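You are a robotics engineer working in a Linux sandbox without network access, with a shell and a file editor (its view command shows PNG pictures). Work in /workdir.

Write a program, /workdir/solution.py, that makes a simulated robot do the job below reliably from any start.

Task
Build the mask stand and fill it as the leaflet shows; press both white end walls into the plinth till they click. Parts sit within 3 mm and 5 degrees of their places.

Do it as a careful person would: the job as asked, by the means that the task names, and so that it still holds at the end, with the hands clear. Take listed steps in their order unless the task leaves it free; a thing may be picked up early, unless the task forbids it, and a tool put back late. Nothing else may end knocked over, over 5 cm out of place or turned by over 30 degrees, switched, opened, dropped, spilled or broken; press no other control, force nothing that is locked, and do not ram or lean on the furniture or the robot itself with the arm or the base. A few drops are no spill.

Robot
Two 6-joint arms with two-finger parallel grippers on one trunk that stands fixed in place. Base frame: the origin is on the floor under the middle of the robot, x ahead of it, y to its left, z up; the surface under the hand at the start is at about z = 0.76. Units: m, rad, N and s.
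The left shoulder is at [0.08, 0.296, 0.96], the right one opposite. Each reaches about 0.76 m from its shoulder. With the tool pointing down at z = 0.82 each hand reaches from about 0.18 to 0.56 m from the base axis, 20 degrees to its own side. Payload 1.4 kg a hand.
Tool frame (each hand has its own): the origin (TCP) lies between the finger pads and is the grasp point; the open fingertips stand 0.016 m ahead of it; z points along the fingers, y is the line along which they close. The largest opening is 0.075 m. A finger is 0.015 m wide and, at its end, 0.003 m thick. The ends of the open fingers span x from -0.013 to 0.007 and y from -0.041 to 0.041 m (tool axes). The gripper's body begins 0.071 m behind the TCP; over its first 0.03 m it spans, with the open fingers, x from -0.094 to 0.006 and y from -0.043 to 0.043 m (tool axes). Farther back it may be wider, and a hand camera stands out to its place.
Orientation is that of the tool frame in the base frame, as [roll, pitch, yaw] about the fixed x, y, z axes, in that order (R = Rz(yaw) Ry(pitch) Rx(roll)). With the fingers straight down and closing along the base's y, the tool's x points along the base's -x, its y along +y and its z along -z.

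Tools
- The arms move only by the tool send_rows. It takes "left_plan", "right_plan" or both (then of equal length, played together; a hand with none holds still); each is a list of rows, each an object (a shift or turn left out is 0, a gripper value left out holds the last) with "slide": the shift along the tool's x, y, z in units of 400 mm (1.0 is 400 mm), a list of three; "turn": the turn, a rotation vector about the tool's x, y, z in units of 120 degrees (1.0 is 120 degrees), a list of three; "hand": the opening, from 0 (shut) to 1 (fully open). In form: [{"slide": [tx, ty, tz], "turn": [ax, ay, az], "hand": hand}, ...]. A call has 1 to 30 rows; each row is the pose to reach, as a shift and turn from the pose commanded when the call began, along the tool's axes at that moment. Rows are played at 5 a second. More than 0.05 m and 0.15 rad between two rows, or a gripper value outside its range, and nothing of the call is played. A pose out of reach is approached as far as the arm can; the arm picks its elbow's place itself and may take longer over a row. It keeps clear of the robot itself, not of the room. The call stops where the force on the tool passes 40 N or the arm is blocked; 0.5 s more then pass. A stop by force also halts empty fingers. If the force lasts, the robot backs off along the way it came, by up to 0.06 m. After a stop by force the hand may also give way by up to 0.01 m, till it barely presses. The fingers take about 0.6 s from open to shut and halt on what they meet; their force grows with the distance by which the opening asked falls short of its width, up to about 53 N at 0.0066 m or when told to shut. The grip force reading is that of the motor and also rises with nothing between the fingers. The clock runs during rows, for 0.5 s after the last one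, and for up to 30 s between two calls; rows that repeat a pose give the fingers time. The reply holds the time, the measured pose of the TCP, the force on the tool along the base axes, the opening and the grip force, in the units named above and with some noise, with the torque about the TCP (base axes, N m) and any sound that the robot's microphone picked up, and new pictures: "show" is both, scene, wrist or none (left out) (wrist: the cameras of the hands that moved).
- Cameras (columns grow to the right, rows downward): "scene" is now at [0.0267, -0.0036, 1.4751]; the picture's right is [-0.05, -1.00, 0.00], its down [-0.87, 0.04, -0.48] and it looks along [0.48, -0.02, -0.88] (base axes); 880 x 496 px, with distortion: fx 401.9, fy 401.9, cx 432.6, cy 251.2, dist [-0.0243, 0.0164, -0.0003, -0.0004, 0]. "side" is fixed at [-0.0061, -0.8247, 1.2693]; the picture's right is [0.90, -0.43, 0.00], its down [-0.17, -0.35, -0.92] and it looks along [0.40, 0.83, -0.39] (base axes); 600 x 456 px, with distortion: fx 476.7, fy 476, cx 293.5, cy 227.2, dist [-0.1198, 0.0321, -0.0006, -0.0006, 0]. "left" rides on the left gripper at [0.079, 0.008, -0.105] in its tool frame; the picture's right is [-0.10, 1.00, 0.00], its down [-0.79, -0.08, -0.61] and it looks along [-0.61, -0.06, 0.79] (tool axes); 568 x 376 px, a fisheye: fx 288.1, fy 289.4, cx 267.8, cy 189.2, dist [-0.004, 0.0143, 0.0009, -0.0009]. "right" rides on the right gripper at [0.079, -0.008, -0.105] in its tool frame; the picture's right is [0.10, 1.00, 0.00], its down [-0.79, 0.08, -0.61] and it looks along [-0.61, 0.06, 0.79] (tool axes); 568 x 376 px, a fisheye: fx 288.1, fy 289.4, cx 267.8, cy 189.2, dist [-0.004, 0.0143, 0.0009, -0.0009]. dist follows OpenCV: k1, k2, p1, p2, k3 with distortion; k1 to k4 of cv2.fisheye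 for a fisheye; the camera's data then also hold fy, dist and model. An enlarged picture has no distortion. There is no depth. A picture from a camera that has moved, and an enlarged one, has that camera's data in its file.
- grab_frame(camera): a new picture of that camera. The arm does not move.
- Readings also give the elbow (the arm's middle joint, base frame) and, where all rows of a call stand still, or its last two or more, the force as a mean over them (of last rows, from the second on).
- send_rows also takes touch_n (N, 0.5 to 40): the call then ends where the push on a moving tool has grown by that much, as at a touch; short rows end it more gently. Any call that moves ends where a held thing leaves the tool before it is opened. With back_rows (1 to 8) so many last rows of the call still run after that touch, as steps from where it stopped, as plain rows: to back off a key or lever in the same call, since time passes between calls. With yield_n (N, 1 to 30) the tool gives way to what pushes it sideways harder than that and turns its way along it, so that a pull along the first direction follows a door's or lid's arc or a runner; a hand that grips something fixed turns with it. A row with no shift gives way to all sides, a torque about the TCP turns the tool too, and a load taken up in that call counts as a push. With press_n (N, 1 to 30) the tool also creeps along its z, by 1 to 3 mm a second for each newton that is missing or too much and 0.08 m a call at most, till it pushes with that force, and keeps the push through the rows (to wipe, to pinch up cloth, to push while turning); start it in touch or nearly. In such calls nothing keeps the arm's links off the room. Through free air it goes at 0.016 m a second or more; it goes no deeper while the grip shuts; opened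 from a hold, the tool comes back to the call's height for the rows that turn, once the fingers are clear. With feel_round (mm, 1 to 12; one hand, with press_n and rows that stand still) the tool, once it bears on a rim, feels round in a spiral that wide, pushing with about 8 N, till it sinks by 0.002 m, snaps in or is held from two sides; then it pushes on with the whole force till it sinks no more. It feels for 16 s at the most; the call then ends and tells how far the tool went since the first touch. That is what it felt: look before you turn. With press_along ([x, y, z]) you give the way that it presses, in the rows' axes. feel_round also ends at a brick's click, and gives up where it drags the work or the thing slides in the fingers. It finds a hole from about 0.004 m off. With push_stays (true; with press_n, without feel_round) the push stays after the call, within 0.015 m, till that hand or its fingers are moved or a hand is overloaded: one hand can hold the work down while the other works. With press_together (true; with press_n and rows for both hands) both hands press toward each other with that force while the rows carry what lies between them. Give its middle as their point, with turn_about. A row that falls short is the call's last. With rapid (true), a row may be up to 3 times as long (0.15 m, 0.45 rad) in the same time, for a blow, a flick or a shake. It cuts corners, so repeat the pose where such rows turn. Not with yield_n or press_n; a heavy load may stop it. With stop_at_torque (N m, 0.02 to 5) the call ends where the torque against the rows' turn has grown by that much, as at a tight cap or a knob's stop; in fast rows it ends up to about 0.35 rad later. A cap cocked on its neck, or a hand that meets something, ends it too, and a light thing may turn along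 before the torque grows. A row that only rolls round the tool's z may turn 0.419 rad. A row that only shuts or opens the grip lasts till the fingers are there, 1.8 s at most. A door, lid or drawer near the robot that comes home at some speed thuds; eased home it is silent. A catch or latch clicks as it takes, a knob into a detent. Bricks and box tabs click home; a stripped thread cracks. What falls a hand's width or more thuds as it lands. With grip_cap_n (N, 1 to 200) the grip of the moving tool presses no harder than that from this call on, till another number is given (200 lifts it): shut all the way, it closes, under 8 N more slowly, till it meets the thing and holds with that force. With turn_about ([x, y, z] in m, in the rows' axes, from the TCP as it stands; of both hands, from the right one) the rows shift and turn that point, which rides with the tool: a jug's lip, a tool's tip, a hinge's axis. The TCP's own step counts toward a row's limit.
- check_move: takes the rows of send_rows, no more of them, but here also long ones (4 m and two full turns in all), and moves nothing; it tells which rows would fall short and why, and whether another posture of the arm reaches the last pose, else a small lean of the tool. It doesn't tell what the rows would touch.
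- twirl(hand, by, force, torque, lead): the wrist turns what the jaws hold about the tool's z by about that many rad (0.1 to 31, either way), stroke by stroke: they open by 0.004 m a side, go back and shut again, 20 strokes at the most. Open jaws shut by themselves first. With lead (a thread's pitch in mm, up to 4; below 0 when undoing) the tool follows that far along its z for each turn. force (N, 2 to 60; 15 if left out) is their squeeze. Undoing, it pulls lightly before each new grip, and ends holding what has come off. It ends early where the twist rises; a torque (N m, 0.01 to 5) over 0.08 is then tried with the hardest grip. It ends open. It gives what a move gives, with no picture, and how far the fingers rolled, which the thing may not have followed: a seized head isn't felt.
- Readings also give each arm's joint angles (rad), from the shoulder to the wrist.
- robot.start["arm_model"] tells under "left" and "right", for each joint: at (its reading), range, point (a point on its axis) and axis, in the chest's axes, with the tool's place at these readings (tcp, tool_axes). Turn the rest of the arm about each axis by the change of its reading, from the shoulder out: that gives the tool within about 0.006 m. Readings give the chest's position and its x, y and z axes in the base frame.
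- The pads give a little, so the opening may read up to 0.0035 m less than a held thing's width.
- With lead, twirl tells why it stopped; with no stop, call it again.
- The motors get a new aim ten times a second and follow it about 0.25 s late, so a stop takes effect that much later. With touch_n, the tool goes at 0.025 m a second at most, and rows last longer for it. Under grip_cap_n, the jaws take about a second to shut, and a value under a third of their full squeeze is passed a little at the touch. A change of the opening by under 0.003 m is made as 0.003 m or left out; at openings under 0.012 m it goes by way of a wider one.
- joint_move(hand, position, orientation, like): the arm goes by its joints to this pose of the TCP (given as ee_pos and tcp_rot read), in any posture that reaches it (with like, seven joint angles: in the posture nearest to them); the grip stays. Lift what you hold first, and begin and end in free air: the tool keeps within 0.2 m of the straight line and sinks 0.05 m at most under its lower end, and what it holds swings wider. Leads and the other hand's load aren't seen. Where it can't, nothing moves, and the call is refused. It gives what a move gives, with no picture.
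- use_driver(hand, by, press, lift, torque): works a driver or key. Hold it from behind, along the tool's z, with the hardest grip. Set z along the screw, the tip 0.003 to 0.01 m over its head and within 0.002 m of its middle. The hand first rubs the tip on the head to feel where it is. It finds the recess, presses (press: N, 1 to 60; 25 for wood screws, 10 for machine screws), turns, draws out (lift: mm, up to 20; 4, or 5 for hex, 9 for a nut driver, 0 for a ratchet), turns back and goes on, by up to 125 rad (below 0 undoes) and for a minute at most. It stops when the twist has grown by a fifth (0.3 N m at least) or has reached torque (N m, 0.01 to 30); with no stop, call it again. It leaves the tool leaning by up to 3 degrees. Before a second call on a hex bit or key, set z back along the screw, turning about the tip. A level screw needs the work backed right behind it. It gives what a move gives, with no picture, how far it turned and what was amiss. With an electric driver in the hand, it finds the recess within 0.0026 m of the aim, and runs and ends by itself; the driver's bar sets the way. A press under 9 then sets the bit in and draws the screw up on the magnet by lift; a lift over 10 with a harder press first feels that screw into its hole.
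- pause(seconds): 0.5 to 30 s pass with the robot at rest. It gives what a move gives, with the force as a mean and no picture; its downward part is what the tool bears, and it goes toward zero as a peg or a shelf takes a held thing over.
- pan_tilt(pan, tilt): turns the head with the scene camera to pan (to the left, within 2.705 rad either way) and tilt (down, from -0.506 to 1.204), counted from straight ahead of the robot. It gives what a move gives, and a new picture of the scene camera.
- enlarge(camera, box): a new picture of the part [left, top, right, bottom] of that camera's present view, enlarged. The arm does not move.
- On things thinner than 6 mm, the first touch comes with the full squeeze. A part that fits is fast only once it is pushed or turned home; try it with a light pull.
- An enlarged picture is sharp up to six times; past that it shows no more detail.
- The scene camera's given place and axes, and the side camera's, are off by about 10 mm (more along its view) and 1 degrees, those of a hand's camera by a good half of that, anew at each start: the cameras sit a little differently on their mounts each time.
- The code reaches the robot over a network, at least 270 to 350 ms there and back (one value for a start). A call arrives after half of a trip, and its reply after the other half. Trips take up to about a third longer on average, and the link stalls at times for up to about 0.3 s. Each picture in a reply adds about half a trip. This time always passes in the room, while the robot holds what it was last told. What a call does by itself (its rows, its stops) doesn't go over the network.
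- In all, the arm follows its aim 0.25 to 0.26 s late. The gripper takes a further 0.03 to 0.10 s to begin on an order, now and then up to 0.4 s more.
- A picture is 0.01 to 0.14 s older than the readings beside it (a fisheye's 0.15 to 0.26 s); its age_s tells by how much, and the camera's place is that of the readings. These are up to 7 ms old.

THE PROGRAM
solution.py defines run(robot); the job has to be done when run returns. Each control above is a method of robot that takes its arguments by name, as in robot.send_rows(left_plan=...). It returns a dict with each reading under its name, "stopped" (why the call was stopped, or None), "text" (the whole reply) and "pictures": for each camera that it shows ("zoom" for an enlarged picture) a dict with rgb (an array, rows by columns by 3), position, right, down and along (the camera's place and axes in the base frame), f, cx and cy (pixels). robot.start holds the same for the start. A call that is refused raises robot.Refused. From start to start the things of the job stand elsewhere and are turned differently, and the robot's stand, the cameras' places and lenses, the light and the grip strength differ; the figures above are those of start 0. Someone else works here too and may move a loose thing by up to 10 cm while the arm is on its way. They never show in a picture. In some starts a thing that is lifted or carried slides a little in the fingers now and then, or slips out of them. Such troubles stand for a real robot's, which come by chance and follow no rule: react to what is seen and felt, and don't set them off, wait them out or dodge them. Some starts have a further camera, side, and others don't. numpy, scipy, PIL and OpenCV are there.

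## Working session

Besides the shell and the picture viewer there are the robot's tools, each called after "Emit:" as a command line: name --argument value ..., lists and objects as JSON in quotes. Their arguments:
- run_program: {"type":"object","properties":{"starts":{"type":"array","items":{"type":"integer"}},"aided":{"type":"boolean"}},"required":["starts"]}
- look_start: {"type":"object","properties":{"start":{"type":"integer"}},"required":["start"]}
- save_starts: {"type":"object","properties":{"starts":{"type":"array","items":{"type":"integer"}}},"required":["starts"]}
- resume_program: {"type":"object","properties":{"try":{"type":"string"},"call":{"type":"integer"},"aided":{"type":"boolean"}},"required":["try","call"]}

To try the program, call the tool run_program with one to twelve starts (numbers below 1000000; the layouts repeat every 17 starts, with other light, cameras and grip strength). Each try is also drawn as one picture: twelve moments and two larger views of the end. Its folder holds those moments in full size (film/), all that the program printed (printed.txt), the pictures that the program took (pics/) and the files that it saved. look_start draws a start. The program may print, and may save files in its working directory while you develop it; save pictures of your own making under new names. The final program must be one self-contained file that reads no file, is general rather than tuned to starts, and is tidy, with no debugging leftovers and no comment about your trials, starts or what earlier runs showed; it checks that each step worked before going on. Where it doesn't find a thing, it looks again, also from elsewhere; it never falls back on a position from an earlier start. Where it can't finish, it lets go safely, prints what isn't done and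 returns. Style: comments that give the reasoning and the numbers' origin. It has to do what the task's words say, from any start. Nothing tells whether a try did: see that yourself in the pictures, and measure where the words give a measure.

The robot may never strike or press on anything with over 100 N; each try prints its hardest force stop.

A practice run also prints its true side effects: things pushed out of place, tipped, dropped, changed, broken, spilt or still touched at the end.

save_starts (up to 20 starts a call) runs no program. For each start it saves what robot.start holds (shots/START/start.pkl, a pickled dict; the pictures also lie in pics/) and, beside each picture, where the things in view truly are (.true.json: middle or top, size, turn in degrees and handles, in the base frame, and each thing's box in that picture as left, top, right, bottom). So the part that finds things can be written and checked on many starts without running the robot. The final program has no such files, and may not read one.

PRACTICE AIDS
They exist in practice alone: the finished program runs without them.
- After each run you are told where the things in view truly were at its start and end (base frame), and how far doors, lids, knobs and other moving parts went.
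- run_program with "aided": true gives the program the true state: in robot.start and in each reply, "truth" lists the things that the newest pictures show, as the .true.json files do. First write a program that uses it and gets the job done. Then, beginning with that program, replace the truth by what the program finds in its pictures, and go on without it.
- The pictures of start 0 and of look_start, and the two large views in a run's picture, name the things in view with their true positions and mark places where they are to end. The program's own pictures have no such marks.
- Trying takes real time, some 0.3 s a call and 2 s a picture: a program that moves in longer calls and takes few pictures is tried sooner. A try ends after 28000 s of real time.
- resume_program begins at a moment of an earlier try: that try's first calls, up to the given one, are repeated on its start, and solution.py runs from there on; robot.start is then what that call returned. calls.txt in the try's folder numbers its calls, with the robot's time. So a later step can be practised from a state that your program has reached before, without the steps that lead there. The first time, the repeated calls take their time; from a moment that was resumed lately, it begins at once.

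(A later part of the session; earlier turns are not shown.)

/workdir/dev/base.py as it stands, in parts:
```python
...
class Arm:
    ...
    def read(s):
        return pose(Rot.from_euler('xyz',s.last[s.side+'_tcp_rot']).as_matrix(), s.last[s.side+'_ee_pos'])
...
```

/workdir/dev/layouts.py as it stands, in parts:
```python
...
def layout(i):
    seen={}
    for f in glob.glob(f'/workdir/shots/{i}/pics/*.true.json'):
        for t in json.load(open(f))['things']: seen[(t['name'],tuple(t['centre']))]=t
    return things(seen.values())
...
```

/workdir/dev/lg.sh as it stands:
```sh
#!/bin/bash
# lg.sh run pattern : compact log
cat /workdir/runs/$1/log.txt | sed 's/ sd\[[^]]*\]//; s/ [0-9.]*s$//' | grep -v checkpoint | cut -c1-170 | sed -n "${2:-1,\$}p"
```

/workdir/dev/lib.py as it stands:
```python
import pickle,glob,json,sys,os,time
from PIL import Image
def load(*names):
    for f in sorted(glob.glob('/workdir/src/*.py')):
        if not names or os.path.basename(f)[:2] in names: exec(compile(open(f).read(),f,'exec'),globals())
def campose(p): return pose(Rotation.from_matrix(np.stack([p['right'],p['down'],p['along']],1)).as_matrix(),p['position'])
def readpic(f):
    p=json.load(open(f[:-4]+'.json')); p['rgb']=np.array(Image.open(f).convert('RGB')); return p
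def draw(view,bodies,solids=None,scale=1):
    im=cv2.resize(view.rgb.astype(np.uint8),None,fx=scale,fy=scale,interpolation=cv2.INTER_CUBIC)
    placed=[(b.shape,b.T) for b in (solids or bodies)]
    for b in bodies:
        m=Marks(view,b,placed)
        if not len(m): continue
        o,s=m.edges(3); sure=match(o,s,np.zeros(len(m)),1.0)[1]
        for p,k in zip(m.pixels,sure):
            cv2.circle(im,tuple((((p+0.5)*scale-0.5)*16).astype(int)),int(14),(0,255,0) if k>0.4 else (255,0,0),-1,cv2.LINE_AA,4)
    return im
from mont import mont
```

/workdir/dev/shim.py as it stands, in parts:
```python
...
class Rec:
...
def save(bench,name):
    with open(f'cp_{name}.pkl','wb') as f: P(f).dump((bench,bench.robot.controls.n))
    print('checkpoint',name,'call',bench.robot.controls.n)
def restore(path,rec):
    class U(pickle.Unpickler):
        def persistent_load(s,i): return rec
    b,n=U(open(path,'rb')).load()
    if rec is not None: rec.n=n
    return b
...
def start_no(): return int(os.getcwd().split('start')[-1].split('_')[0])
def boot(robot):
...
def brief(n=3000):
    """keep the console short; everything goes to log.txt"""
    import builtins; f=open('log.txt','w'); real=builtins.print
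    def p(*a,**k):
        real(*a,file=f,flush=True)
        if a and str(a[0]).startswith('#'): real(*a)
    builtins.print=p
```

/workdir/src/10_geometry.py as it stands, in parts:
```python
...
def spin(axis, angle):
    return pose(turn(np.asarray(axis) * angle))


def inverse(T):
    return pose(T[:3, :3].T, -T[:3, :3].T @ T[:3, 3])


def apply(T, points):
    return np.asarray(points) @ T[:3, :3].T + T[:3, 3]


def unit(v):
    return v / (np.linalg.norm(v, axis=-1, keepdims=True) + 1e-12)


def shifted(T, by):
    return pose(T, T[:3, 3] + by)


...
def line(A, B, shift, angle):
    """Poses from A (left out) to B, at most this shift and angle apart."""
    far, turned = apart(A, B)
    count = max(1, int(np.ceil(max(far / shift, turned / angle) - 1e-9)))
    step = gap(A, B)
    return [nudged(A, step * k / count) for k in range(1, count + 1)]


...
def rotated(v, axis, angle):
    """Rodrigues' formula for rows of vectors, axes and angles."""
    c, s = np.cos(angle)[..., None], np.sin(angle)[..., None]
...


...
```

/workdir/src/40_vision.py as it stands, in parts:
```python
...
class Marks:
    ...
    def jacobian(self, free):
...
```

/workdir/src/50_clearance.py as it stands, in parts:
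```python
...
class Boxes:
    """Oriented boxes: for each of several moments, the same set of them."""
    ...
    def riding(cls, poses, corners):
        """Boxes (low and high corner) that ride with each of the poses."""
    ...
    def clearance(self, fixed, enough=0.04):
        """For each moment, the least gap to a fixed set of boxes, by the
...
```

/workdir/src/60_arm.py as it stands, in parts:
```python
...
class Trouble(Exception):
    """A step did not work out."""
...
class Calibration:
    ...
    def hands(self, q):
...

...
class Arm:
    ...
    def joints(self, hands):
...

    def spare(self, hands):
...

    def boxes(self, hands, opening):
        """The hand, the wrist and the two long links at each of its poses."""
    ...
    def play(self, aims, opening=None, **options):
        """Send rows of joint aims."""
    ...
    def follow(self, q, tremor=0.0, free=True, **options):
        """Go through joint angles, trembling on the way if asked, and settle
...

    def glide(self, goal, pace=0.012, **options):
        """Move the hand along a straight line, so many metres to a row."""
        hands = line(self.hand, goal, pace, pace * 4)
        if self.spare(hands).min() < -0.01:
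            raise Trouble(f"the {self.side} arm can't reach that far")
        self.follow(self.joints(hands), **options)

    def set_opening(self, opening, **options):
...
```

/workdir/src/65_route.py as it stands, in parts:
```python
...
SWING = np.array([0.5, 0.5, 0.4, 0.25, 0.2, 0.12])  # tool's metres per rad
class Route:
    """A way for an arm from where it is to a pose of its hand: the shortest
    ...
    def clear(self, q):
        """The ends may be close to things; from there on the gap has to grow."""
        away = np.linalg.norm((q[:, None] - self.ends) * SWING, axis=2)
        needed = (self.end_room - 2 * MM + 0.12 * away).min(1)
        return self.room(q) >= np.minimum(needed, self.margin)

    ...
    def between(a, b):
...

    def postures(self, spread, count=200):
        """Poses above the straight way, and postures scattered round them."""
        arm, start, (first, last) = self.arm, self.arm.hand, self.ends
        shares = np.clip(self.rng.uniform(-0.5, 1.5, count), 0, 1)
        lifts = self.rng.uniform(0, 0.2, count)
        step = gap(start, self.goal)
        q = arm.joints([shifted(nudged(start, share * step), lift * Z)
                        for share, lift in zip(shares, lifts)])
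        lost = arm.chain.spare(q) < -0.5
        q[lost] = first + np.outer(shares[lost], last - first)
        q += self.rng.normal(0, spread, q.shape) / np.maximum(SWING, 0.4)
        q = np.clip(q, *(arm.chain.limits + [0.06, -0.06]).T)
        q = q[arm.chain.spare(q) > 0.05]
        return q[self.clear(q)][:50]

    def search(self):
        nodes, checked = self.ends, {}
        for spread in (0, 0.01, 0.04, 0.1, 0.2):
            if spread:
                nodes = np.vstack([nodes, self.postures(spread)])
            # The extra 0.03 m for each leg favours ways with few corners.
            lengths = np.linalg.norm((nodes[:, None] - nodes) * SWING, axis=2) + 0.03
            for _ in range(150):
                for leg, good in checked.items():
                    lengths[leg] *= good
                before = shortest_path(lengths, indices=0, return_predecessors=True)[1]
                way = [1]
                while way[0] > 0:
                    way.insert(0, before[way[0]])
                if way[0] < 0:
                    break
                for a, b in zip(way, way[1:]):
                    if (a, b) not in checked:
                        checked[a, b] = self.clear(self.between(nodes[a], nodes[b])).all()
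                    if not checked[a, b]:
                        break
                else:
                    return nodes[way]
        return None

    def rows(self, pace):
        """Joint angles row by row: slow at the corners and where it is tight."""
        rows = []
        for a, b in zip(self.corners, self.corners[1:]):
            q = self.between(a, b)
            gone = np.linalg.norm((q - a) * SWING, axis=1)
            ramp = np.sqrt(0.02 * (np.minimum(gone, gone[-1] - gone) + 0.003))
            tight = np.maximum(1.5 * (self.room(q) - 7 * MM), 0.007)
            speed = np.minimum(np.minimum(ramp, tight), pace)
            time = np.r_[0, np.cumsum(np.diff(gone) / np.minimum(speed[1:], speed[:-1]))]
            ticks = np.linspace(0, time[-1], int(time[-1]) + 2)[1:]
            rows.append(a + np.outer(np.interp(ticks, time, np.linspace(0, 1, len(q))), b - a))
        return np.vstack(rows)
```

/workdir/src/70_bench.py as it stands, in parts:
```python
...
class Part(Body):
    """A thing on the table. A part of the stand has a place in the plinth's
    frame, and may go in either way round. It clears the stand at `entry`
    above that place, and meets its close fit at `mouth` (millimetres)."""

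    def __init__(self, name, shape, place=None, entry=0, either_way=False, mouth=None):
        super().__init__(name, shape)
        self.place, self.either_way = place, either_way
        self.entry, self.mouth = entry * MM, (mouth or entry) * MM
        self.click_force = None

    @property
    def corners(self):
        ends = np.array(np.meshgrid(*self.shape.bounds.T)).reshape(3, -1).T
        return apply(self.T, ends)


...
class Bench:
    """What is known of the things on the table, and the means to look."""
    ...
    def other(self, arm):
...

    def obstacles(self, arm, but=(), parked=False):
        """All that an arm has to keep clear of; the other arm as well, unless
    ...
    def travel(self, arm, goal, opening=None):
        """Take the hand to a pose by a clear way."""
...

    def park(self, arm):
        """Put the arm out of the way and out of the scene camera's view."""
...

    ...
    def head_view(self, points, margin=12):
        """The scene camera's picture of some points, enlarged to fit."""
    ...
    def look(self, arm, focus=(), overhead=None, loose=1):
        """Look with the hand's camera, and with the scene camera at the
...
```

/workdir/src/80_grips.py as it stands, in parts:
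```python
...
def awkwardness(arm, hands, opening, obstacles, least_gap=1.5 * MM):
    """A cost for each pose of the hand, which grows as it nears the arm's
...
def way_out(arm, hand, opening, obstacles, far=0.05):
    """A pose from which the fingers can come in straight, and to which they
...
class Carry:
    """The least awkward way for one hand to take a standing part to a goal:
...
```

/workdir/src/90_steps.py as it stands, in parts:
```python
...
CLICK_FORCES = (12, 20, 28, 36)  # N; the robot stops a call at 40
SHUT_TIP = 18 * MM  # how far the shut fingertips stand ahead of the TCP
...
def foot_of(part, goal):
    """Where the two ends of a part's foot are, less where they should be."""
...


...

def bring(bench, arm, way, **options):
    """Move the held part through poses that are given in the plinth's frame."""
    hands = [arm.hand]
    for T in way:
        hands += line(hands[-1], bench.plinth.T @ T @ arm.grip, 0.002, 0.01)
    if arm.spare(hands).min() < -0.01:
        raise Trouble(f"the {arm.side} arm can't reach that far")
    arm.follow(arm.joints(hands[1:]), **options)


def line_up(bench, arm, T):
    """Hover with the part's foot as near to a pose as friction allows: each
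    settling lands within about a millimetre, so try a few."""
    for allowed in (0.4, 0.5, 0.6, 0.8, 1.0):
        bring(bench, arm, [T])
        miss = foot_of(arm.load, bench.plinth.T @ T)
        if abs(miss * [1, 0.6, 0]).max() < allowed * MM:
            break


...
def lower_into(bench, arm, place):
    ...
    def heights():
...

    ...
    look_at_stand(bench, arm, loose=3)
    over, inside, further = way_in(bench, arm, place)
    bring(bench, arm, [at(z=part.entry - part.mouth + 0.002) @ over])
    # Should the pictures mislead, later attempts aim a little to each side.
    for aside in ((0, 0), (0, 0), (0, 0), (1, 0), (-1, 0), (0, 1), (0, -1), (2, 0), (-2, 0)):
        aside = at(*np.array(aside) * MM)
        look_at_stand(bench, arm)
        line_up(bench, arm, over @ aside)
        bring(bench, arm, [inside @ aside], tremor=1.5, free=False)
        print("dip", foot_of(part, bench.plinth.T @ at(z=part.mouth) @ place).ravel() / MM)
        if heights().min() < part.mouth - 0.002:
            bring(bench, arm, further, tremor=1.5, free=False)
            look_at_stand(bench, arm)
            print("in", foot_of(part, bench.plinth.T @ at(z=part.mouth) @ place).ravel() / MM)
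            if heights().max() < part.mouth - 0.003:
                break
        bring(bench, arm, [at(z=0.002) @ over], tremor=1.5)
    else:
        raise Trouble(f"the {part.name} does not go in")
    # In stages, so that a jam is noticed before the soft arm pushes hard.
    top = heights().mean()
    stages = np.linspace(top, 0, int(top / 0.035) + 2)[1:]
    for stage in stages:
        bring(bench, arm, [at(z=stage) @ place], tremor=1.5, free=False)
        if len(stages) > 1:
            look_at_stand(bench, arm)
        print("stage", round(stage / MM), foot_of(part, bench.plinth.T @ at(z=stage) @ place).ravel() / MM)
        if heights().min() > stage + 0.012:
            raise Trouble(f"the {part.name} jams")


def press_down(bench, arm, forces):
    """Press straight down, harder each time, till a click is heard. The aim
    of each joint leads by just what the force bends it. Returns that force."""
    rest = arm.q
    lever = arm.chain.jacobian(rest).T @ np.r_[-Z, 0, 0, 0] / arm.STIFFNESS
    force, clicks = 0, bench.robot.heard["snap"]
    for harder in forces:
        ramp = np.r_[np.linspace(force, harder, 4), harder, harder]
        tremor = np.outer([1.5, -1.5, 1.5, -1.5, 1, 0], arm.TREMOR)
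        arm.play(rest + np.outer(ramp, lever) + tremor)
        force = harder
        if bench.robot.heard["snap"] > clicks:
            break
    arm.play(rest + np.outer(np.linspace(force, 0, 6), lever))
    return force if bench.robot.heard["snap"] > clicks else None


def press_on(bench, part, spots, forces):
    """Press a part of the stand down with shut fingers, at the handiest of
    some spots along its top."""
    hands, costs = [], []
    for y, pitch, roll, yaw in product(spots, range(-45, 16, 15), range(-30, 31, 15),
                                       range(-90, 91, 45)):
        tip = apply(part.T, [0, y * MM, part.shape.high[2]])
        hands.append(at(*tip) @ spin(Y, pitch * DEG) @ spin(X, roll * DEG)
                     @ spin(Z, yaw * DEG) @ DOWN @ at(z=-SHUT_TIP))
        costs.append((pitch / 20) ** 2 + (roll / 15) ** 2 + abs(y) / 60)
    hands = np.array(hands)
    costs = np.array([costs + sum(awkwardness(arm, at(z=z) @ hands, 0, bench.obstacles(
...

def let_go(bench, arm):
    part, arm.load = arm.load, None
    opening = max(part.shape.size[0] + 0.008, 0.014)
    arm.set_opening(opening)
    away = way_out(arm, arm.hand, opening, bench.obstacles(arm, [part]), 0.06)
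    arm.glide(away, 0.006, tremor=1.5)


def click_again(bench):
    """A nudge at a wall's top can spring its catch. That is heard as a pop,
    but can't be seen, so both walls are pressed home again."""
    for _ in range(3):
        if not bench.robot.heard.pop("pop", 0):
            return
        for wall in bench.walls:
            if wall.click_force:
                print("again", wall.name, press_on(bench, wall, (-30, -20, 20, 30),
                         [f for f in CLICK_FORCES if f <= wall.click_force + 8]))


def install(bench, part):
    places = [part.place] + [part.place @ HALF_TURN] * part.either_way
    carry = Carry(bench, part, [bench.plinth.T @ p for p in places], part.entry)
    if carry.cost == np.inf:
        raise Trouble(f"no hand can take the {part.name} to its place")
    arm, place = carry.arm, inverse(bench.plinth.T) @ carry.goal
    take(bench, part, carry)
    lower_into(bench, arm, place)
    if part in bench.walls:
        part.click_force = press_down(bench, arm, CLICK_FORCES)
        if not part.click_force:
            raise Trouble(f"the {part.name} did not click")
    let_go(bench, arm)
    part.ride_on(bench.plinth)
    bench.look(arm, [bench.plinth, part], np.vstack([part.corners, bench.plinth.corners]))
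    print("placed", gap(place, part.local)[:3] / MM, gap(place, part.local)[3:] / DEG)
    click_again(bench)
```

```bash
cd /workdir/dev; cat > t13.py <<'E'
from shim import *
np.set_printoptions(precision=3)
for run in ('016_start1','016_start14'):
    b=restore(f'/workdir/runs/{run}/cp_yellow_bundle.pkl',None)
    p=b.bundles[0]
    c=Carry(b,p,[b.plinth.T@p.place,b.plinth.T@p.place@HALF_TURN],p.entry)
    arm=c.arm; print(arm.side,c.cost)
    arm.leftover*=0
    arm.q=arm.joints([at(z=.025)@p.T@c.closing])[0]; arm.load=p; arm.grip=c.holding; arm.opening=.032
    goal=at(z=p.entry+.02)@c.goal@c.holding
    print(arm.q,arm.joints([goal]))
    ob=b.obstacles(arm)
    def room(q):
        H=arm.calibration.hands(q)
        return np.c_[arm.boxes(H,.032).clearance(ob),Boxes.riding(H@inverse(arm.grip),p.shape.bounds).clearance(ob)]
    for H in (arm.hand,goal):
        hs=[at(z=z)@H for z in (0,.02,.05,.1,.15)]
        print(room(arm.joints(hs)).T,arm.spare(hs))
    try:
        t=time.time(); r=Route(arm,goal,ob,.032); print(r.margin,r.corners,len(r.rows(.03)),time.time()-t)
    except Trouble as e: print(e,time.time()-t)
E
python3 t13.py
```

```text
left 1.5795434616018855
[0.124 0.645 1.382 1.108 1.931 1.422] [[ 0.818  0.622  1.105  1.222  1.366 -0.72 ]]
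[[0.027 0.036 0.04  0.04  0.04 ]
 [0.012 0.012 0.012 0.032 0.04 ]] [ 0.428  0.357  0.244  0.031 -0.272]
[[-0.015 -0.017 -0.016 -0.003  0.008]
 [ 0.009  0.004 -0.     0.007 -0.01 ]] [ 0.314  0.225  0.07  -0.288 -0.357]
0.025 [[ 0.124  0.645  1.382  1.108  1.931  1.422]
 [ 0.192  0.575  1.247  1.33   1.933  1.233]
 [ 0.564  0.407  1.135  1.292  1.612  0.175]
 [ 0.789  0.612  1.074  1.26   1.387 -0.642]
 [ 0.818  0.622  1.105  1.222  1.366 -0.72 ]] 44 0.5533409118652344
left 1.3922316746149428
[0.041 0.668 1.333 1.083 1.74  1.463] [[ 0.989  0.542  1.202  1.208  1.48  -0.608]]
[[0.04  0.04  0.04  0.04  0.04 ]
 [0.024 0.024 0.024 0.032 0.04 ]] [ 0.453  0.381  0.267  0.049 -0.314]
[[-0.03  -0.029 -0.029 -0.026  0.006]
 [ 0.009  0.004  0.     0.001 -0.002]] [ 0.328  0.243  0.101 -0.332 -0.4  ]
0.025 [[ 0.041  0.668  1.333  1.083  1.74   1.463]
 [ 0.07   0.571  1.097  1.188  1.926  1.38 ]
 [ 0.824  0.495  1.132  1.33   1.561 -0.203]
 [ 0.989  0.542  1.202  1.208  1.48  -0.608]] 59 1.9243927001953125
```

```bash
cd /workdir/dev; sed -i 's/ob=b.obstacles(arm)/ob=b.obstacles(arm,parked=True)/' t13.py; python3 t13.py; ./lg.sh 016_start14 | tail -5
```

```text
left 1.5795434616018855
[0.124 0.645 1.382 1.108 1.931 1.422] [[ 0.818  0.622  1.105  1.222  1.366 -0.72 ]]
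[[0.027 0.036 0.04  0.04  0.04 ]
 [0.012 0.012 0.012 0.032 0.04 ]] [ 0.428  0.357  0.244  0.031 -0.272]
[[0.04  0.04  0.04  0.04  0.04 ]
 [0.016 0.016 0.016 0.04  0.04 ]] [ 0.314  0.225  0.07  -0.288 -0.357]
the left arm finds no clear way 5.0097010135650635
left 1.3922316746149428
[0.041 0.668 1.333 1.083 1.74  1.463] [[ 0.989  0.542  1.202  1.208  1.48  -0.608]]
[[0.04  0.04  0.04  0.04  0.04 ]
 [0.024 0.024 0.024 0.032 0.04 ]] [ 0.453  0.381  0.267  0.049 -0.314]
[[0.04  0.04  0.04  0.04  0.04 ]
 [0.016 0.016 0.017 0.04  0.04 ]] [ 0.328  0.243  0.101 -0.332 -0.4  ]
the left arm finds no clear way 5.059175491333008
== yellow bundle
  [279] look l d[-0.7 -0.2 1.0 | -0.7 -0.1 0.0] all:551/0.88 yellowb:298/0.88 
  [281] look l d[-0.5 -0.3 -0.7 | 0.1 -0.3 -0.1] all:239/0.96 yellowb:149/0.96 
  [287] look l d[0.2 -0.2 -0.2 | 0.0 0.3 0.1] all:549/0.89 yellowb:336/0.91  grip[0.2 1.7 0.8 | -0.1 -0.1 0.2]
# yellow bundle the left arm finds no clear way
```

```bash
cd /workdir; python3 - <<'E'
s=open('src/65_route.py').read()
s=s.replace('''    def postures(self, spread, count=200):''','''    def exits(self):
        """Postures on straight lines from both ends, to get out of narrows."""
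        hands = []
        for T in (self.arm.hand, self.goal):
            across = unit(T[:3, 1] * [1, 1, 0])
            ways = [Z] + [unit(rotated(across, Z, np.array(k * 90 * DEG)) + rise * Z)
                          for k in range(4) for rise in (0, 1)]
            hands += [shifted(T, far * way) for way in ways for far in (0.035, 0.07, 0.11)]
        return self.arm.joints(hands)

    def postures(self, spread, count=200):''')
s=s.replace('''        q = np.clip(q, *(arm.chain.limits + [0.06, -0.06]).T)
        q = q[arm.chain.spare(q) > 0.05]
        return q[self.clear(q)][:50]
''','''        return np.clip(q, *(arm.chain.limits + [0.06, -0.06]).T)
''')
s=s.replace('''        for spread in (0, 0.01, 0.04, 0.1, 0.2):
            if spread:
                nodes = np.vstack([nodes, self.postures(spread)])
''','''        for spread in (0, 0.01, 0.04, 0.1, 0.2):
            more = self.postures(spread) if spread else self.exits()
            more = more[self.arm.chain.spare(more) > 0.05]
            nodes = np.vstack([nodes, more[self.clear(more)][:50]])
''').replace("self.end_room - 2 * MM + 0.12 * away","0.75 * self.end_room - MM + 0.1 * away")
s=s.replace("needed = (0.75 * self.end_room - MM + 0.1 * away).min(1)","needed = (self.end_room - 0.25 * abs(self.end_room) - MM + 0.1 * away).min(1)")
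open('src/65_route.py','w').write(s)

s=open('src/60_arm.py').read()
s=s.replace('''    def glide(self,''','''    def creep(self, q):
        """Go through joint angles with no tremor, which would shake what the
        hand touches. Instead, each moving joint's aim leads by its friction."""
        way = np.vstack([self.q, q, q[-1], q[-1]])
        lead = np.clip((way[3:] - way[:-3]) / 0.004, -1, 1) * abs(self.TREMOR)
        self.play(np.vstack([q + lead, q[-1] + lead[-1]]) + self.sag)

    def glide(self,''')
open('src/60_arm.py','w').write(s)

s=open('src/90_steps.py').read()
a=s.index("def bring("); b=s.index("def line_up(")
s=s[:a]+'''def bring(bench, arm, way, touching=False):
    """Move the held part through poses that are given in the plinth's frame.
    The catch of a wall springs at a nudge of 1 N, so walls are touched softly."""
    hands = [arm.hand]
    for T in way:
        hands += line(hands[-1], bench.plinth.T @ T @ arm.grip, 0.002, 0.01)
    if arm.spare(hands).min() < -0.01:
        raise Trouble(f"the {arm.side} arm can't reach that far")
    if touching and arm.load not in bench.walls:
        arm.creep(arm.joints(hands[1:]))
    else:
        arm.follow(arm.joints(hands[1:]), tremor=1.5, free=not touching)


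'''+s[b:]
s=s.replace("[inside @ aside], tremor=1.5, free=False)","[inside @ aside], touching=True)").replace("further, tremor=1.5, free=False)","further, touching=True)")
s=s.replace("bring(bench, arm, [at(z=0.002) @ over], tremor=1.5)","bring(bench, arm, [at(z=0.003) @ over], touching=True)")
a=s.index("    # In stages, so"); b=s.index("def let_go(")
s=s[:a]+'''    # In stages, so that a jam is noticed before the soft arm pushes hard.
    top = heights().mean()
    for stage in np.linspace(top, 0.001, int(top / 0.04) + 2)[1:]:
        bring(bench, arm, [at(z=stage) @ place], touching=True)
        print("stage", round(stage / MM), foot_of(part, bench.plinth.T @ at(z=stage) @ place).ravel() / MM)
        if heights().min() > stage + 0.012:
            raise Trouble(f"the {part.name} jams")


def press_down(bench, arm, forces):
    """Press straight down, harder each time, till a click is heard. The aim
    of each joint leads by just what the force bends it. Returns that force."""
    rest = arm.q + arm.sag
    lever = arm.chain.jacobian(arm.q).T @ np.r_[-Z, 0, 0, 0] / arm.STIFFNESS
    force, clicks = 0, bench.robot.heard["snap"]
    for harder in forces:
        ramp = np.r_[np.linspace(force, harder, 4)[1:], harder, harder]
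        arm.play(rest + np.outer(ramp, lever))
        force = harder
        if bench.robot.heard["snap"] > clicks:
            return force
    return None


def press_on(bench, part, spots, forces):
    """Press a part of the stand down with shut fingers, at the handiest of
    some spots along its top."""
    hands, costs = [], []
    for y, pitch, roll, yaw in product(spots, range(-45, 16, 15), range(-30, 31, 15),
                                       range(-90, 91, 45)):
        tip = apply(part.T, [0, y * MM, part.shape.high[2]])
        hands.append(at(*tip) @ spin(Y, pitch * DEG) @ spin(X, roll * DEG)
                     @ spin(Z, yaw * DEG) @ DOWN @ at(z=-SHUT_TIP))
        costs.append((pitch / 20) ** 2 + (roll / 15) ** 2 + abs(y) / 60)
    hands = np.array(hands)
    costs = np.array([costs + sum(awkwardness(arm, at(z=z) @ hands, 0, bench.obstacles(
        arm, [part], parked=True)) for z in (0.002, 0.025)) for arm in bench.arms])
    if costs.min() == np.inf:
        raise Trouble(f"no hand can press on the {part.name}")
    side, k = np.unravel_index(costs.argmin(), costs.shape)
    arm, spot = bench.arms[side], inverse(part.T) @ hands[k]
    bench.park(bench.other(arm))
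    bench.travel(arm, at(z=0.025) @ hands[k], 0)
    bench.look(arm, [bench.plinth, part], np.vstack([part.corners, bench.plinth.corners]))
    arm.glide(at(z=0.008) @ part.T @ spot, 0.005)
    arm.creep(arm.joints(line(arm.hand, at(z=-0.002) @ part.T @ spot, 0.002, 0.01)))
    print("touch", gap(part.T @ spot, arm.hand)[:3] / MM)
    touching = arm.hand
    force = press_down(bench, arm, forces)
    part.pops = bench.robot.heard["pop"]
    arm.play(arm.joints([at(z=z) @ touching for z in (0.008, 0.025)]) + arm.sag)
    return force


'''+s[b:]
a=s.index("def let_go("); b=s.index("def install(")
s=s[:a]+'''def let_go(bench, arm):
    part, arm.load = arm.load, None
    opening = max(part.shape.size[0] + 0.008, 0.014)
    arm.set_opening(opening)
    away = way_out(arm, arm.hand, opening, bench.obstacles(arm, [part]), 0.06)
    arm.creep(arm.joints(line(arm.hand, away, 0.006, 0.02)))


def click_again(bench):
    """A nudge at a wall's top can spring its catch. That is heard as a pop
    but can't be seen, so a wall not pressed since the last pop is pressed."""
    for _ in range(12):
        doubtful = [wall for wall in bench.walls
                    if wall.click_force and wall.pops < bench.robot.heard["pop"]]
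        if not doubtful:
            return
        wall = min(doubtful, key=lambda wall: wall.pops)
        print("again", wall.name, press_on(bench, wall, (-30, -20, 20, 30),
                 [f for f in CLICK_FORCES if f <= wall.click_force + 8]))


'''+s[b:]
s=s.replace('''        part.click_force = press_down(bench, arm, CLICK_FORCES)
''','''        rest = arm.q
        part.click_force = press_down(bench, arm, CLICK_FORCES)
        part.pops = bench.robot.heard["pop"]
        arm.play(np.array([rest + arm.sag] * 2))
''').replace("    click_again(bench)\n","    if part not in bench.panels[:2] + bench.bundles[:1]:\n        click_again(bench)\n")
open('src/90_steps.py','w').write(s)
E
cd dev; python3 t13.py | grep -v '^ \['
```

```text
left 1.5795434616018855
[0.124 0.645 1.382 1.108 1.931 1.422] [[ 0.818  0.622  1.105  1.222  1.366 -0.72 ]]
[[0.027 0.036 0.04  0.04  0.04 ]
[[0.04  0.04  0.04  0.04  0.04 ]
the left arm finds no clear way 5.633878946304321
left 1.3922316746149428
[0.041 0.668 1.333 1.083 1.74  1.463] [[ 0.989  0.542  1.202  1.208  1.48  -0.608]]
[[0.04  0.04  0.04  0.04  0.04 ]
[[0.04  0.04  0.04  0.04  0.04 ]
the left arm finds no clear way 6.5372021198272705
```

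```bash
cd /workdir; python3 - <<'E'
s=open('src/65_route.py').read()
a=s.index("    def search(self):"); b=s.index("    def rows(")
s=s[:a]+'''    def passable(self, a, b):
        return self.clear(self.between(a, b)).all()

    def search(self):
        if self.passable(*self.ends):
            return self.ends
        nodes, checked = self.ends, {}
        for spread in (0, 0.01, 0.04, 0.1, 0.2):
            more = self.postures(spread) if spread else self.exits()
            more = more[self.arm.chain.spare(more) > 0.05]
            nodes = np.vstack([nodes, more[self.clear(more)][:70]])
            lengths = np.linalg.norm((nodes[:, None] - nodes) * SWING, axis=2)
            near = lengths.argsort(1).argsort(1) <= 12
            lengths *= near | near.T
            for _ in range(300):
                for leg, good in checked.items():
                    lengths[leg] *= good
                before = shortest_path(lengths, indices=0, return_predecessors=True)[1]
                way = [1]
                while way[0] > 0:
                    way.insert(0, before[way[0]])
                if way[0] < 0:
                    break
                legs = list(zip(way, way[1:]))
                for a, b in legs:
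                    if (a, b) not in checked:
                        checked[a, b] = checked[b, a] = self.passable(nodes[a], nodes[b])
                if all(checked[leg] for leg in legs):
                    return self.shortened(nodes[way])
        return None

    def shortened(self, corners):
        if len(corners) <= 2:
            return corners
        k = next((k for k in range(len(corners) - 1, 1, -1)
                  if self.passable(corners[0], corners[k])), 1)
        return np.vstack([corners[:1], self.shortened(corners[k:])])

'''+s[b:]
open('src/65_route.py','w').write(s)
E
cd dev; python3 t13.py
```

```text
left 1.5795434616018855
[0.124 0.645 1.382 1.108 1.931 1.422] [[ 0.818  0.622  1.105  1.222  1.366 -0.72 ]]
[[0.027 0.036 0.04  0.04  0.04 ]
 [0.012 0.012 0.012 0.032 0.04 ]] [ 0.428  0.357  0.244  0.031 -0.272]
[[0.04  0.04  0.04  0.04  0.04 ]
 [0.016 0.016 0.016 0.04  0.04 ]] [ 0.314  0.225  0.07  -0.288 -0.357]
0.014 [[ 0.124  0.645  1.382  1.108  1.931  1.422]
 [ 0.199  0.558  1.243  1.319  1.893  1.204]
 [ 0.593  0.539  0.896  1.468  1.586 -0.028]
 [ 0.81   0.633  0.906  1.353  1.387 -0.718]
 [ 0.831  0.62   0.974  1.346  1.382 -0.726]
 [ 0.818  0.622  1.105  1.222  1.366 -0.72 ]] 42 0.9368762969970703
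left 1.3922316746149428
[0.041 0.668 1.333 1.083 1.74  1.463] [[ 0.989  0.542  1.202  1.208  1.48  -0.608]]
[[0.04  0.04  0.04  0.04  0.04 ]
 [0.024 0.024 0.024 0.032 0.04 ]] [ 0.453  0.381  0.267  0.049 -0.314]
[[0.04  0.04  0.04  0.04  0.04 ]
 [0.016 0.016 0.017 0.04  0.04 ]] [ 0.328  0.243  0.101 -0.332 -0.4  ]
0.014 [[ 0.041  0.668  1.333  1.083  1.74   1.463]
 [ 0.049  0.617  1.196  1.255  1.755  1.376]
 [ 0.56   0.555  0.726  1.476  1.602  0.217]
 [ 0.869  0.613  0.717  1.476  1.456 -0.379]
 [ 1.001  0.535  1.082  1.327  1.497 -0.615]
 [ 0.989  0.542  1.202  1.208  1.48  -0.608]] 50 0.8930306434631348
```

```bash
cd /workdir; python3 - <<'E'
s=open('src/70_bench.py').read()
s=s.replace('''(millimetres)."""

''','''(millimetres)."""

    click_force = None  # what it took to click a wall home
    pops = 0            # how many pops had been heard when it was last pressed

''').replace("        self.click_force = None\n","")
open('src/70_bench.py','w').write(s)
E
cat >> dev/shim.py <<'E'
def begin(robot):
    """fresh boot, or the checkpoint named in dev/resume.txt when resumed"""
    brief()
    if robot.start['time']==0: return boot(robot)
    return restore('/workdir/runs/'+open('/workdir/dev/resume.txt').read().strip(),Rec(robot))
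E
cat > dev/ev.sh <<'E'
#!/bin/bash
# events of a run, on one line
for r in "$@"; do echo "--- $r"; /workdir/dev/lg.sh $r | grep -v "look" | sed 's/  */ /g; s/heard: //; s/\[ /[/g; s/ \]/]/g' | tr '\n' ';' | cut -c1-${W:-6000}; echo; done
E
chmod +x dev/ev.sh
cat > solution.py <<'E'
import sys; sys.path.insert(0,'/workdir/dev')
from shim import *
def run(robot):
    b=begin(robot)
    for p in b.parts:
        if p.carrier: continue
        save(b,p.name.replace(' ','_')); print('==',p.name)
        try: install(b,p)
        except Trouble as e:
            print('#',p.name,e); return
    for a in b.arms: b.park(a)
    print('# done')
E
echo 016_start14/cp_blue_panel.pkl > dev/resume.txt
```

```text
(no output)
```

Emit:
resume_program --try "016_start14" --call 86

```text
start 14: the program ran to its end; ended at 832 s after 242 calls; force stops 0; side effects: none; picture: runs/019_start14/film.png
truly, at the start (base frame, m): green panel middle [0.25, 0.218, 0.794], turned -90.0 degrees; orange panel middle [0.305, 0.217, 0.8], turned -90.0 degrees; blue panel middle [0.36, 0.217, 0.806], turned -90.0 degrees; yellow mask bundle middle [0.5, 0.268, 0.813], turned 83.0 degrees; blue mask bundle middle [0.489, 0.08, 0.817], turned 75.0 degrees; header rail middle [0.409, -0.333, 0.793], turned -85.0 degrees; grooved end wall middle [0.305, -0.21, 0.836], turned -90.0 degrees; grooved end wall middle [0.333, -0.294, 0.836], turned -89.0 degrees; mask stand plinth middle [0.325, -0.03, 0.782], turned -90.0 degrees; grey parts board middle [0.365, -0.02, 0.773], turned -90.0 degrees; wet wipe pack middle [0.284, 0.488, 0.785], turned -40.0 degrees; travel wipe sachet middle [0.303, 0.538, 0.815], turned -78.0 degrees; wet wipe pack middle [0.452, 0.509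, 0.836], turned -7.0 degrees
truly, at the end (base frame, m): green panel middle [0.279, -0.03, 0.816], turned -90.0 degrees; orange panel middle [0.326, -0.03, 0.822], turned -90.0 degrees; blue panel middle [0.372, -0.03, 0.828], turned -90.0 degrees; yellow mask bundle middle [0.301, -0.03, 0.835], turned -90.0 degrees; blue mask bundle middle [0.348, -0.028, 0.839], turned 90.0 degrees; header rail middle [0.325, -0.03, 0.911], turned 90.0 degrees; grooved end wall middle [0.326, 0.068, 0.844], turned -90.0 degrees; grooved end wall middle [0.325, -0.128, 0.844], turned -90.0 degrees; travel wipe sachet middle [0.303, 0.538, 0.815], turned -78.0 degrees; wet wipe pack middle [0.284, 0.488, 0.785], turned -40.0 degrees; wet wipe pack middle [0.452, 0.509, 0.836], turned -7.0 degrees; wet wipe pack middle [0.364, 0.559, 0.785], turned -37.0 degrees; wet wipe pack middle [0.447, 0.648, 0.834], turned -165.0 degrees; wet wipe pack middle [0.542, 0.565, 0.876], turned -87.0 degrees; travel wipe sachet middle [0.233, 0.666, 0.766], turned -126.0 degrees; travel wipe sachet middle [0.253, 0.697, 0.778], turned -114.0 degrees
truly, parts that move: kitchen scale tare button slides from 0 (shut) to 2 (open) mm: -0 at the start, -0 to -0 on the way, -0 at the end
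# done
```

```bash
cd /workdir; dev/ev.sh 019_start14
```

```text
--- 019_start14
== blue panel;dip [-0.09 -1.02 -8.04 -0.21 -1.02 -8.75];in [0.39 -0.72 -9.11 0.14 -0.72 -9.74];stage 71 [0.04 0.01 -3.74 -0.43 0.01 -3.78]; [113] pop;stage 36 [-1.03 -0.96 4.42 -0.84 -0.96 3.4];stage 1 [-1.86 -0.74 2.1 -1.86 -0.74 1.3];placed [-0.36 -0.73 0.76] [0.22 -0.1 0.12];== orange panel;dip [1. -1.07 -5.23 1.08 -1.07 -5.52];in [-0.79 -2.03 -8.82 0.03 -2.03 -8.7];stage 72 [-0.83 -0.77 -2.63 -0.75 -0.77 -2.1];stage 36 [-0.28 -2.19 4.55 -0.26 -2.19 4.13];stage 1 [-0.5 -1.69 4.42 -0.56 -1.69 3.24];placed [0.3 -1.7 1.28] [-0.03 -0.07 -0.14];== green panel; [175] pop;dip [1.08 -1. -5.16 0.8 -1. -5.88]; [176] snap;in [-0.45 -1.02 -5.87 0.33 -1.02 -7.21];stage 73 [-0.98 -0.62 1.72 -0.3 -0.63 1.74];stage 37 [-1.54 -0.85 1.71 -0.86 -0.85 1.76];stage 1 [-0.61 -1.3 1.31 -0.3 -1.3 1.17];placed [0.65 -1.3 0.87] [0.28 -0.08 -0.06];touch [0.52 -0.91 1.56]; [193] snap;again left wall 20;touch [0.1 0.92 1.76];again right wall None;== yellow bundle;dip [-0.37 -0.09 -4.37 -0.23 -0.09 -4.67];in [0.17 0.72 -7.36 0.27 0.72 -7.58];stage 28 [0.39 -0.8 4.08 0.69 -0.8 3.26];stage 1 [0.11 -0.74 3.54 0.41 -0.74 2.74];placed [2.72 -0.57 -0.48] [0.01 -2.15 -0.25];== blue bundle;dip [-0.14 0.1 -3.4 0.11 0.1 -3.35];in [-0.26 -1.58 -9.44 -0.17 -1.58 -10.1];stage 71 [1.12 -0.03 1.15 1.25 -0.03 1.07];stage 36 [2.3 0.48 0.13 2.41 0.48 0.13];stage 1 [-0.31 -0.76 0.26 -0.29 -0.76 -0.11];placed [2.12 2.7 -0.92] [0.19 -1.48 0.09];== header rail; [296] pop;dip [0.06 -0.43 -2.15 -0.24 -0.43 -2.55];in [-0.61 -0.25 -6.71 0.13 -0.25 -7.38];stage 1 [-0.06 -0.74 2.18 0.06 -0.74 1.54];placed [0.41 0.22 1.44] [0.13 -0.23 -0.02];touch [1.66 -0.76 1.9];again left wall None;touch [-0.19 -0.26 1.47]; [326] snap;again right wall 20;# done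;
```

```bash
cd /workdir; cp solution.py dev/flow.py; python3 - <<'E'
import pickle
for i in range(17):
    s=pickle.load(open(f'/workdir/shots/{i}/start.pkl','rb')); print(i,s['head pan, tilt'],[round(x,3) for x in s['pictures']['scene']['position']],round(s['pictures']['scene']['f']),s['left_ee_pos'],s['right_ee_pos'])
E
cat > solution.py <<'E'
import sys; sys.path.insert(0,'/workdir/dev')
from shim import *
def run(robot):
    brief(); r=Rec(robot); b=Bench(r)
    for a in b.arms: b.park(a)
    views=[b.head_view(np.array([[.15,-.6,.76],[.15,.6,.76],[.85,0,.9]]))]
    B=layouts.layout(start_no()%17)['board']
    views.append(b.head_view(apply(B,[[-.17,-.36,0],[-.17,.36,0],[.3,.38,.1],[.3,-.38,0]])))
    for v in views: v.slopes=None; v.rgb=v.rgb.astype(np.uint8)
    b.views=views; save(b,'views')
E
```

```text
0 [-0.049, 1.066] [np.float64(0.027), np.float64(-0.004), np.float64(1.475)] 402 [0.3203, 0.2348, 1.0307] [0.2657, -0.0639, 0.9929]
1 [-0.066, 1.054] [np.float64(0.027), np.float64(-0.005), np.float64(1.476)] 418 [0.3444, 0.2404, 0.9928] [0.2677, -0.0532, 0.9938]
2 [-0.222, 0.876] [np.float64(0.038), np.float64(-0.019), np.float64(1.49)] 334 [0.2997, 0.2601, 0.992] [0.3001, -0.3911, 0.9907]
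3 [-0.016, 1.037] [np.float64(0.029), np.float64(-0.001), np.float64(1.477)] 358 [0.3072, 0.2466, 0.9921] [0.2691, -0.037, 0.9937]
4 [0.117, 0.955] [np.float64(0.035), np.float64(0.01), np.float64(1.484)] 414 [0.3341, 0.2145, 0.9926] [0.2921, -0.416, 0.9903]
5 [-0.157, 1.082] [np.float64(0.025), np.float64(-0.011), np.float64(1.474)] 377 [0.2895, 0.1646, 1.0251] [0.2611, -0.0877, 0.9922]
6 [-0.122, 1.037] [np.float64(0.028), np.float64(-0.009), np.float64(1.477)] 403 [0.3311, 0.2176, 0.9922] [0.2877, -0.4217, 0.9914]
7 [0.052, 1.052] [np.float64(0.028), np.float64(0.004), np.float64(1.476)] 375 [0.3132, 0.2382, 0.9924] [0.2668, -0.0709, 0.9929]
8 [-0.058, 0.878] [np.float64(0.04), np.float64(-0.005), np.float64(1.49)] 320 [0.2594, 0.4705, 0.9909] [0.3033, -0.1381, 0.9926]
9 [-0.192, 0.983] [np.float64(0.032), np.float64(-0.015), np.float64(1.481)] 352 [0.316, 0.1159, 0.9927] [0.2888, -0.1677, 0.9928]
10 [-0.106, 0.965] [np.float64(0.034), np.float64(-0.008), np.float64(1.483)] 365 [0.2601, 0.4694, 0.9921] [0.3028, -0.1385, 0.9928]
11 [-0.182, 1.007] [np.float64(0.03), np.float64(-0.014), np.float64(1.48)] 321 [0.3346, 0.2086, 0.9932] [0.2704, -0.4489, 0.9894]
12 [0.031, 1.131] [np.float64(0.021), np.float64(0.002), np.float64(1.471)] 334 [0.3363, 0.2098, 0.9933] [0.2889, -0.4175, 0.9905]
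13 [-0.087, 1.107] [np.float64(0.023), np.float64(-0.006), np.float64(1.472)] 347 [0.2962, 0.2633, 0.9926] [0.2731, -0.0007, 0.9937]
14 [-0.103, 1.094] [np.float64(0.024), np.float64(-0.007), np.float64(1.473)] 328 [0.2788, 0.184, 1.0294] [0.2716, -0.0491, 0.9932]
15 [0.009, 0.974] [np.float64(0.034), np.float64(0.001), np.float64(1.482)] 307 [0.3196, 0.3164, 1.0128] [0.3097, -0.3777, 0.9889]
16 [0.108, 1.094] [np.float64(0.024), np.float64(0.008), np.float64(1.473)] 365 [0.3193, 0.4293, 0.9921] [0.2694, 0.0026, 0.9937]
```

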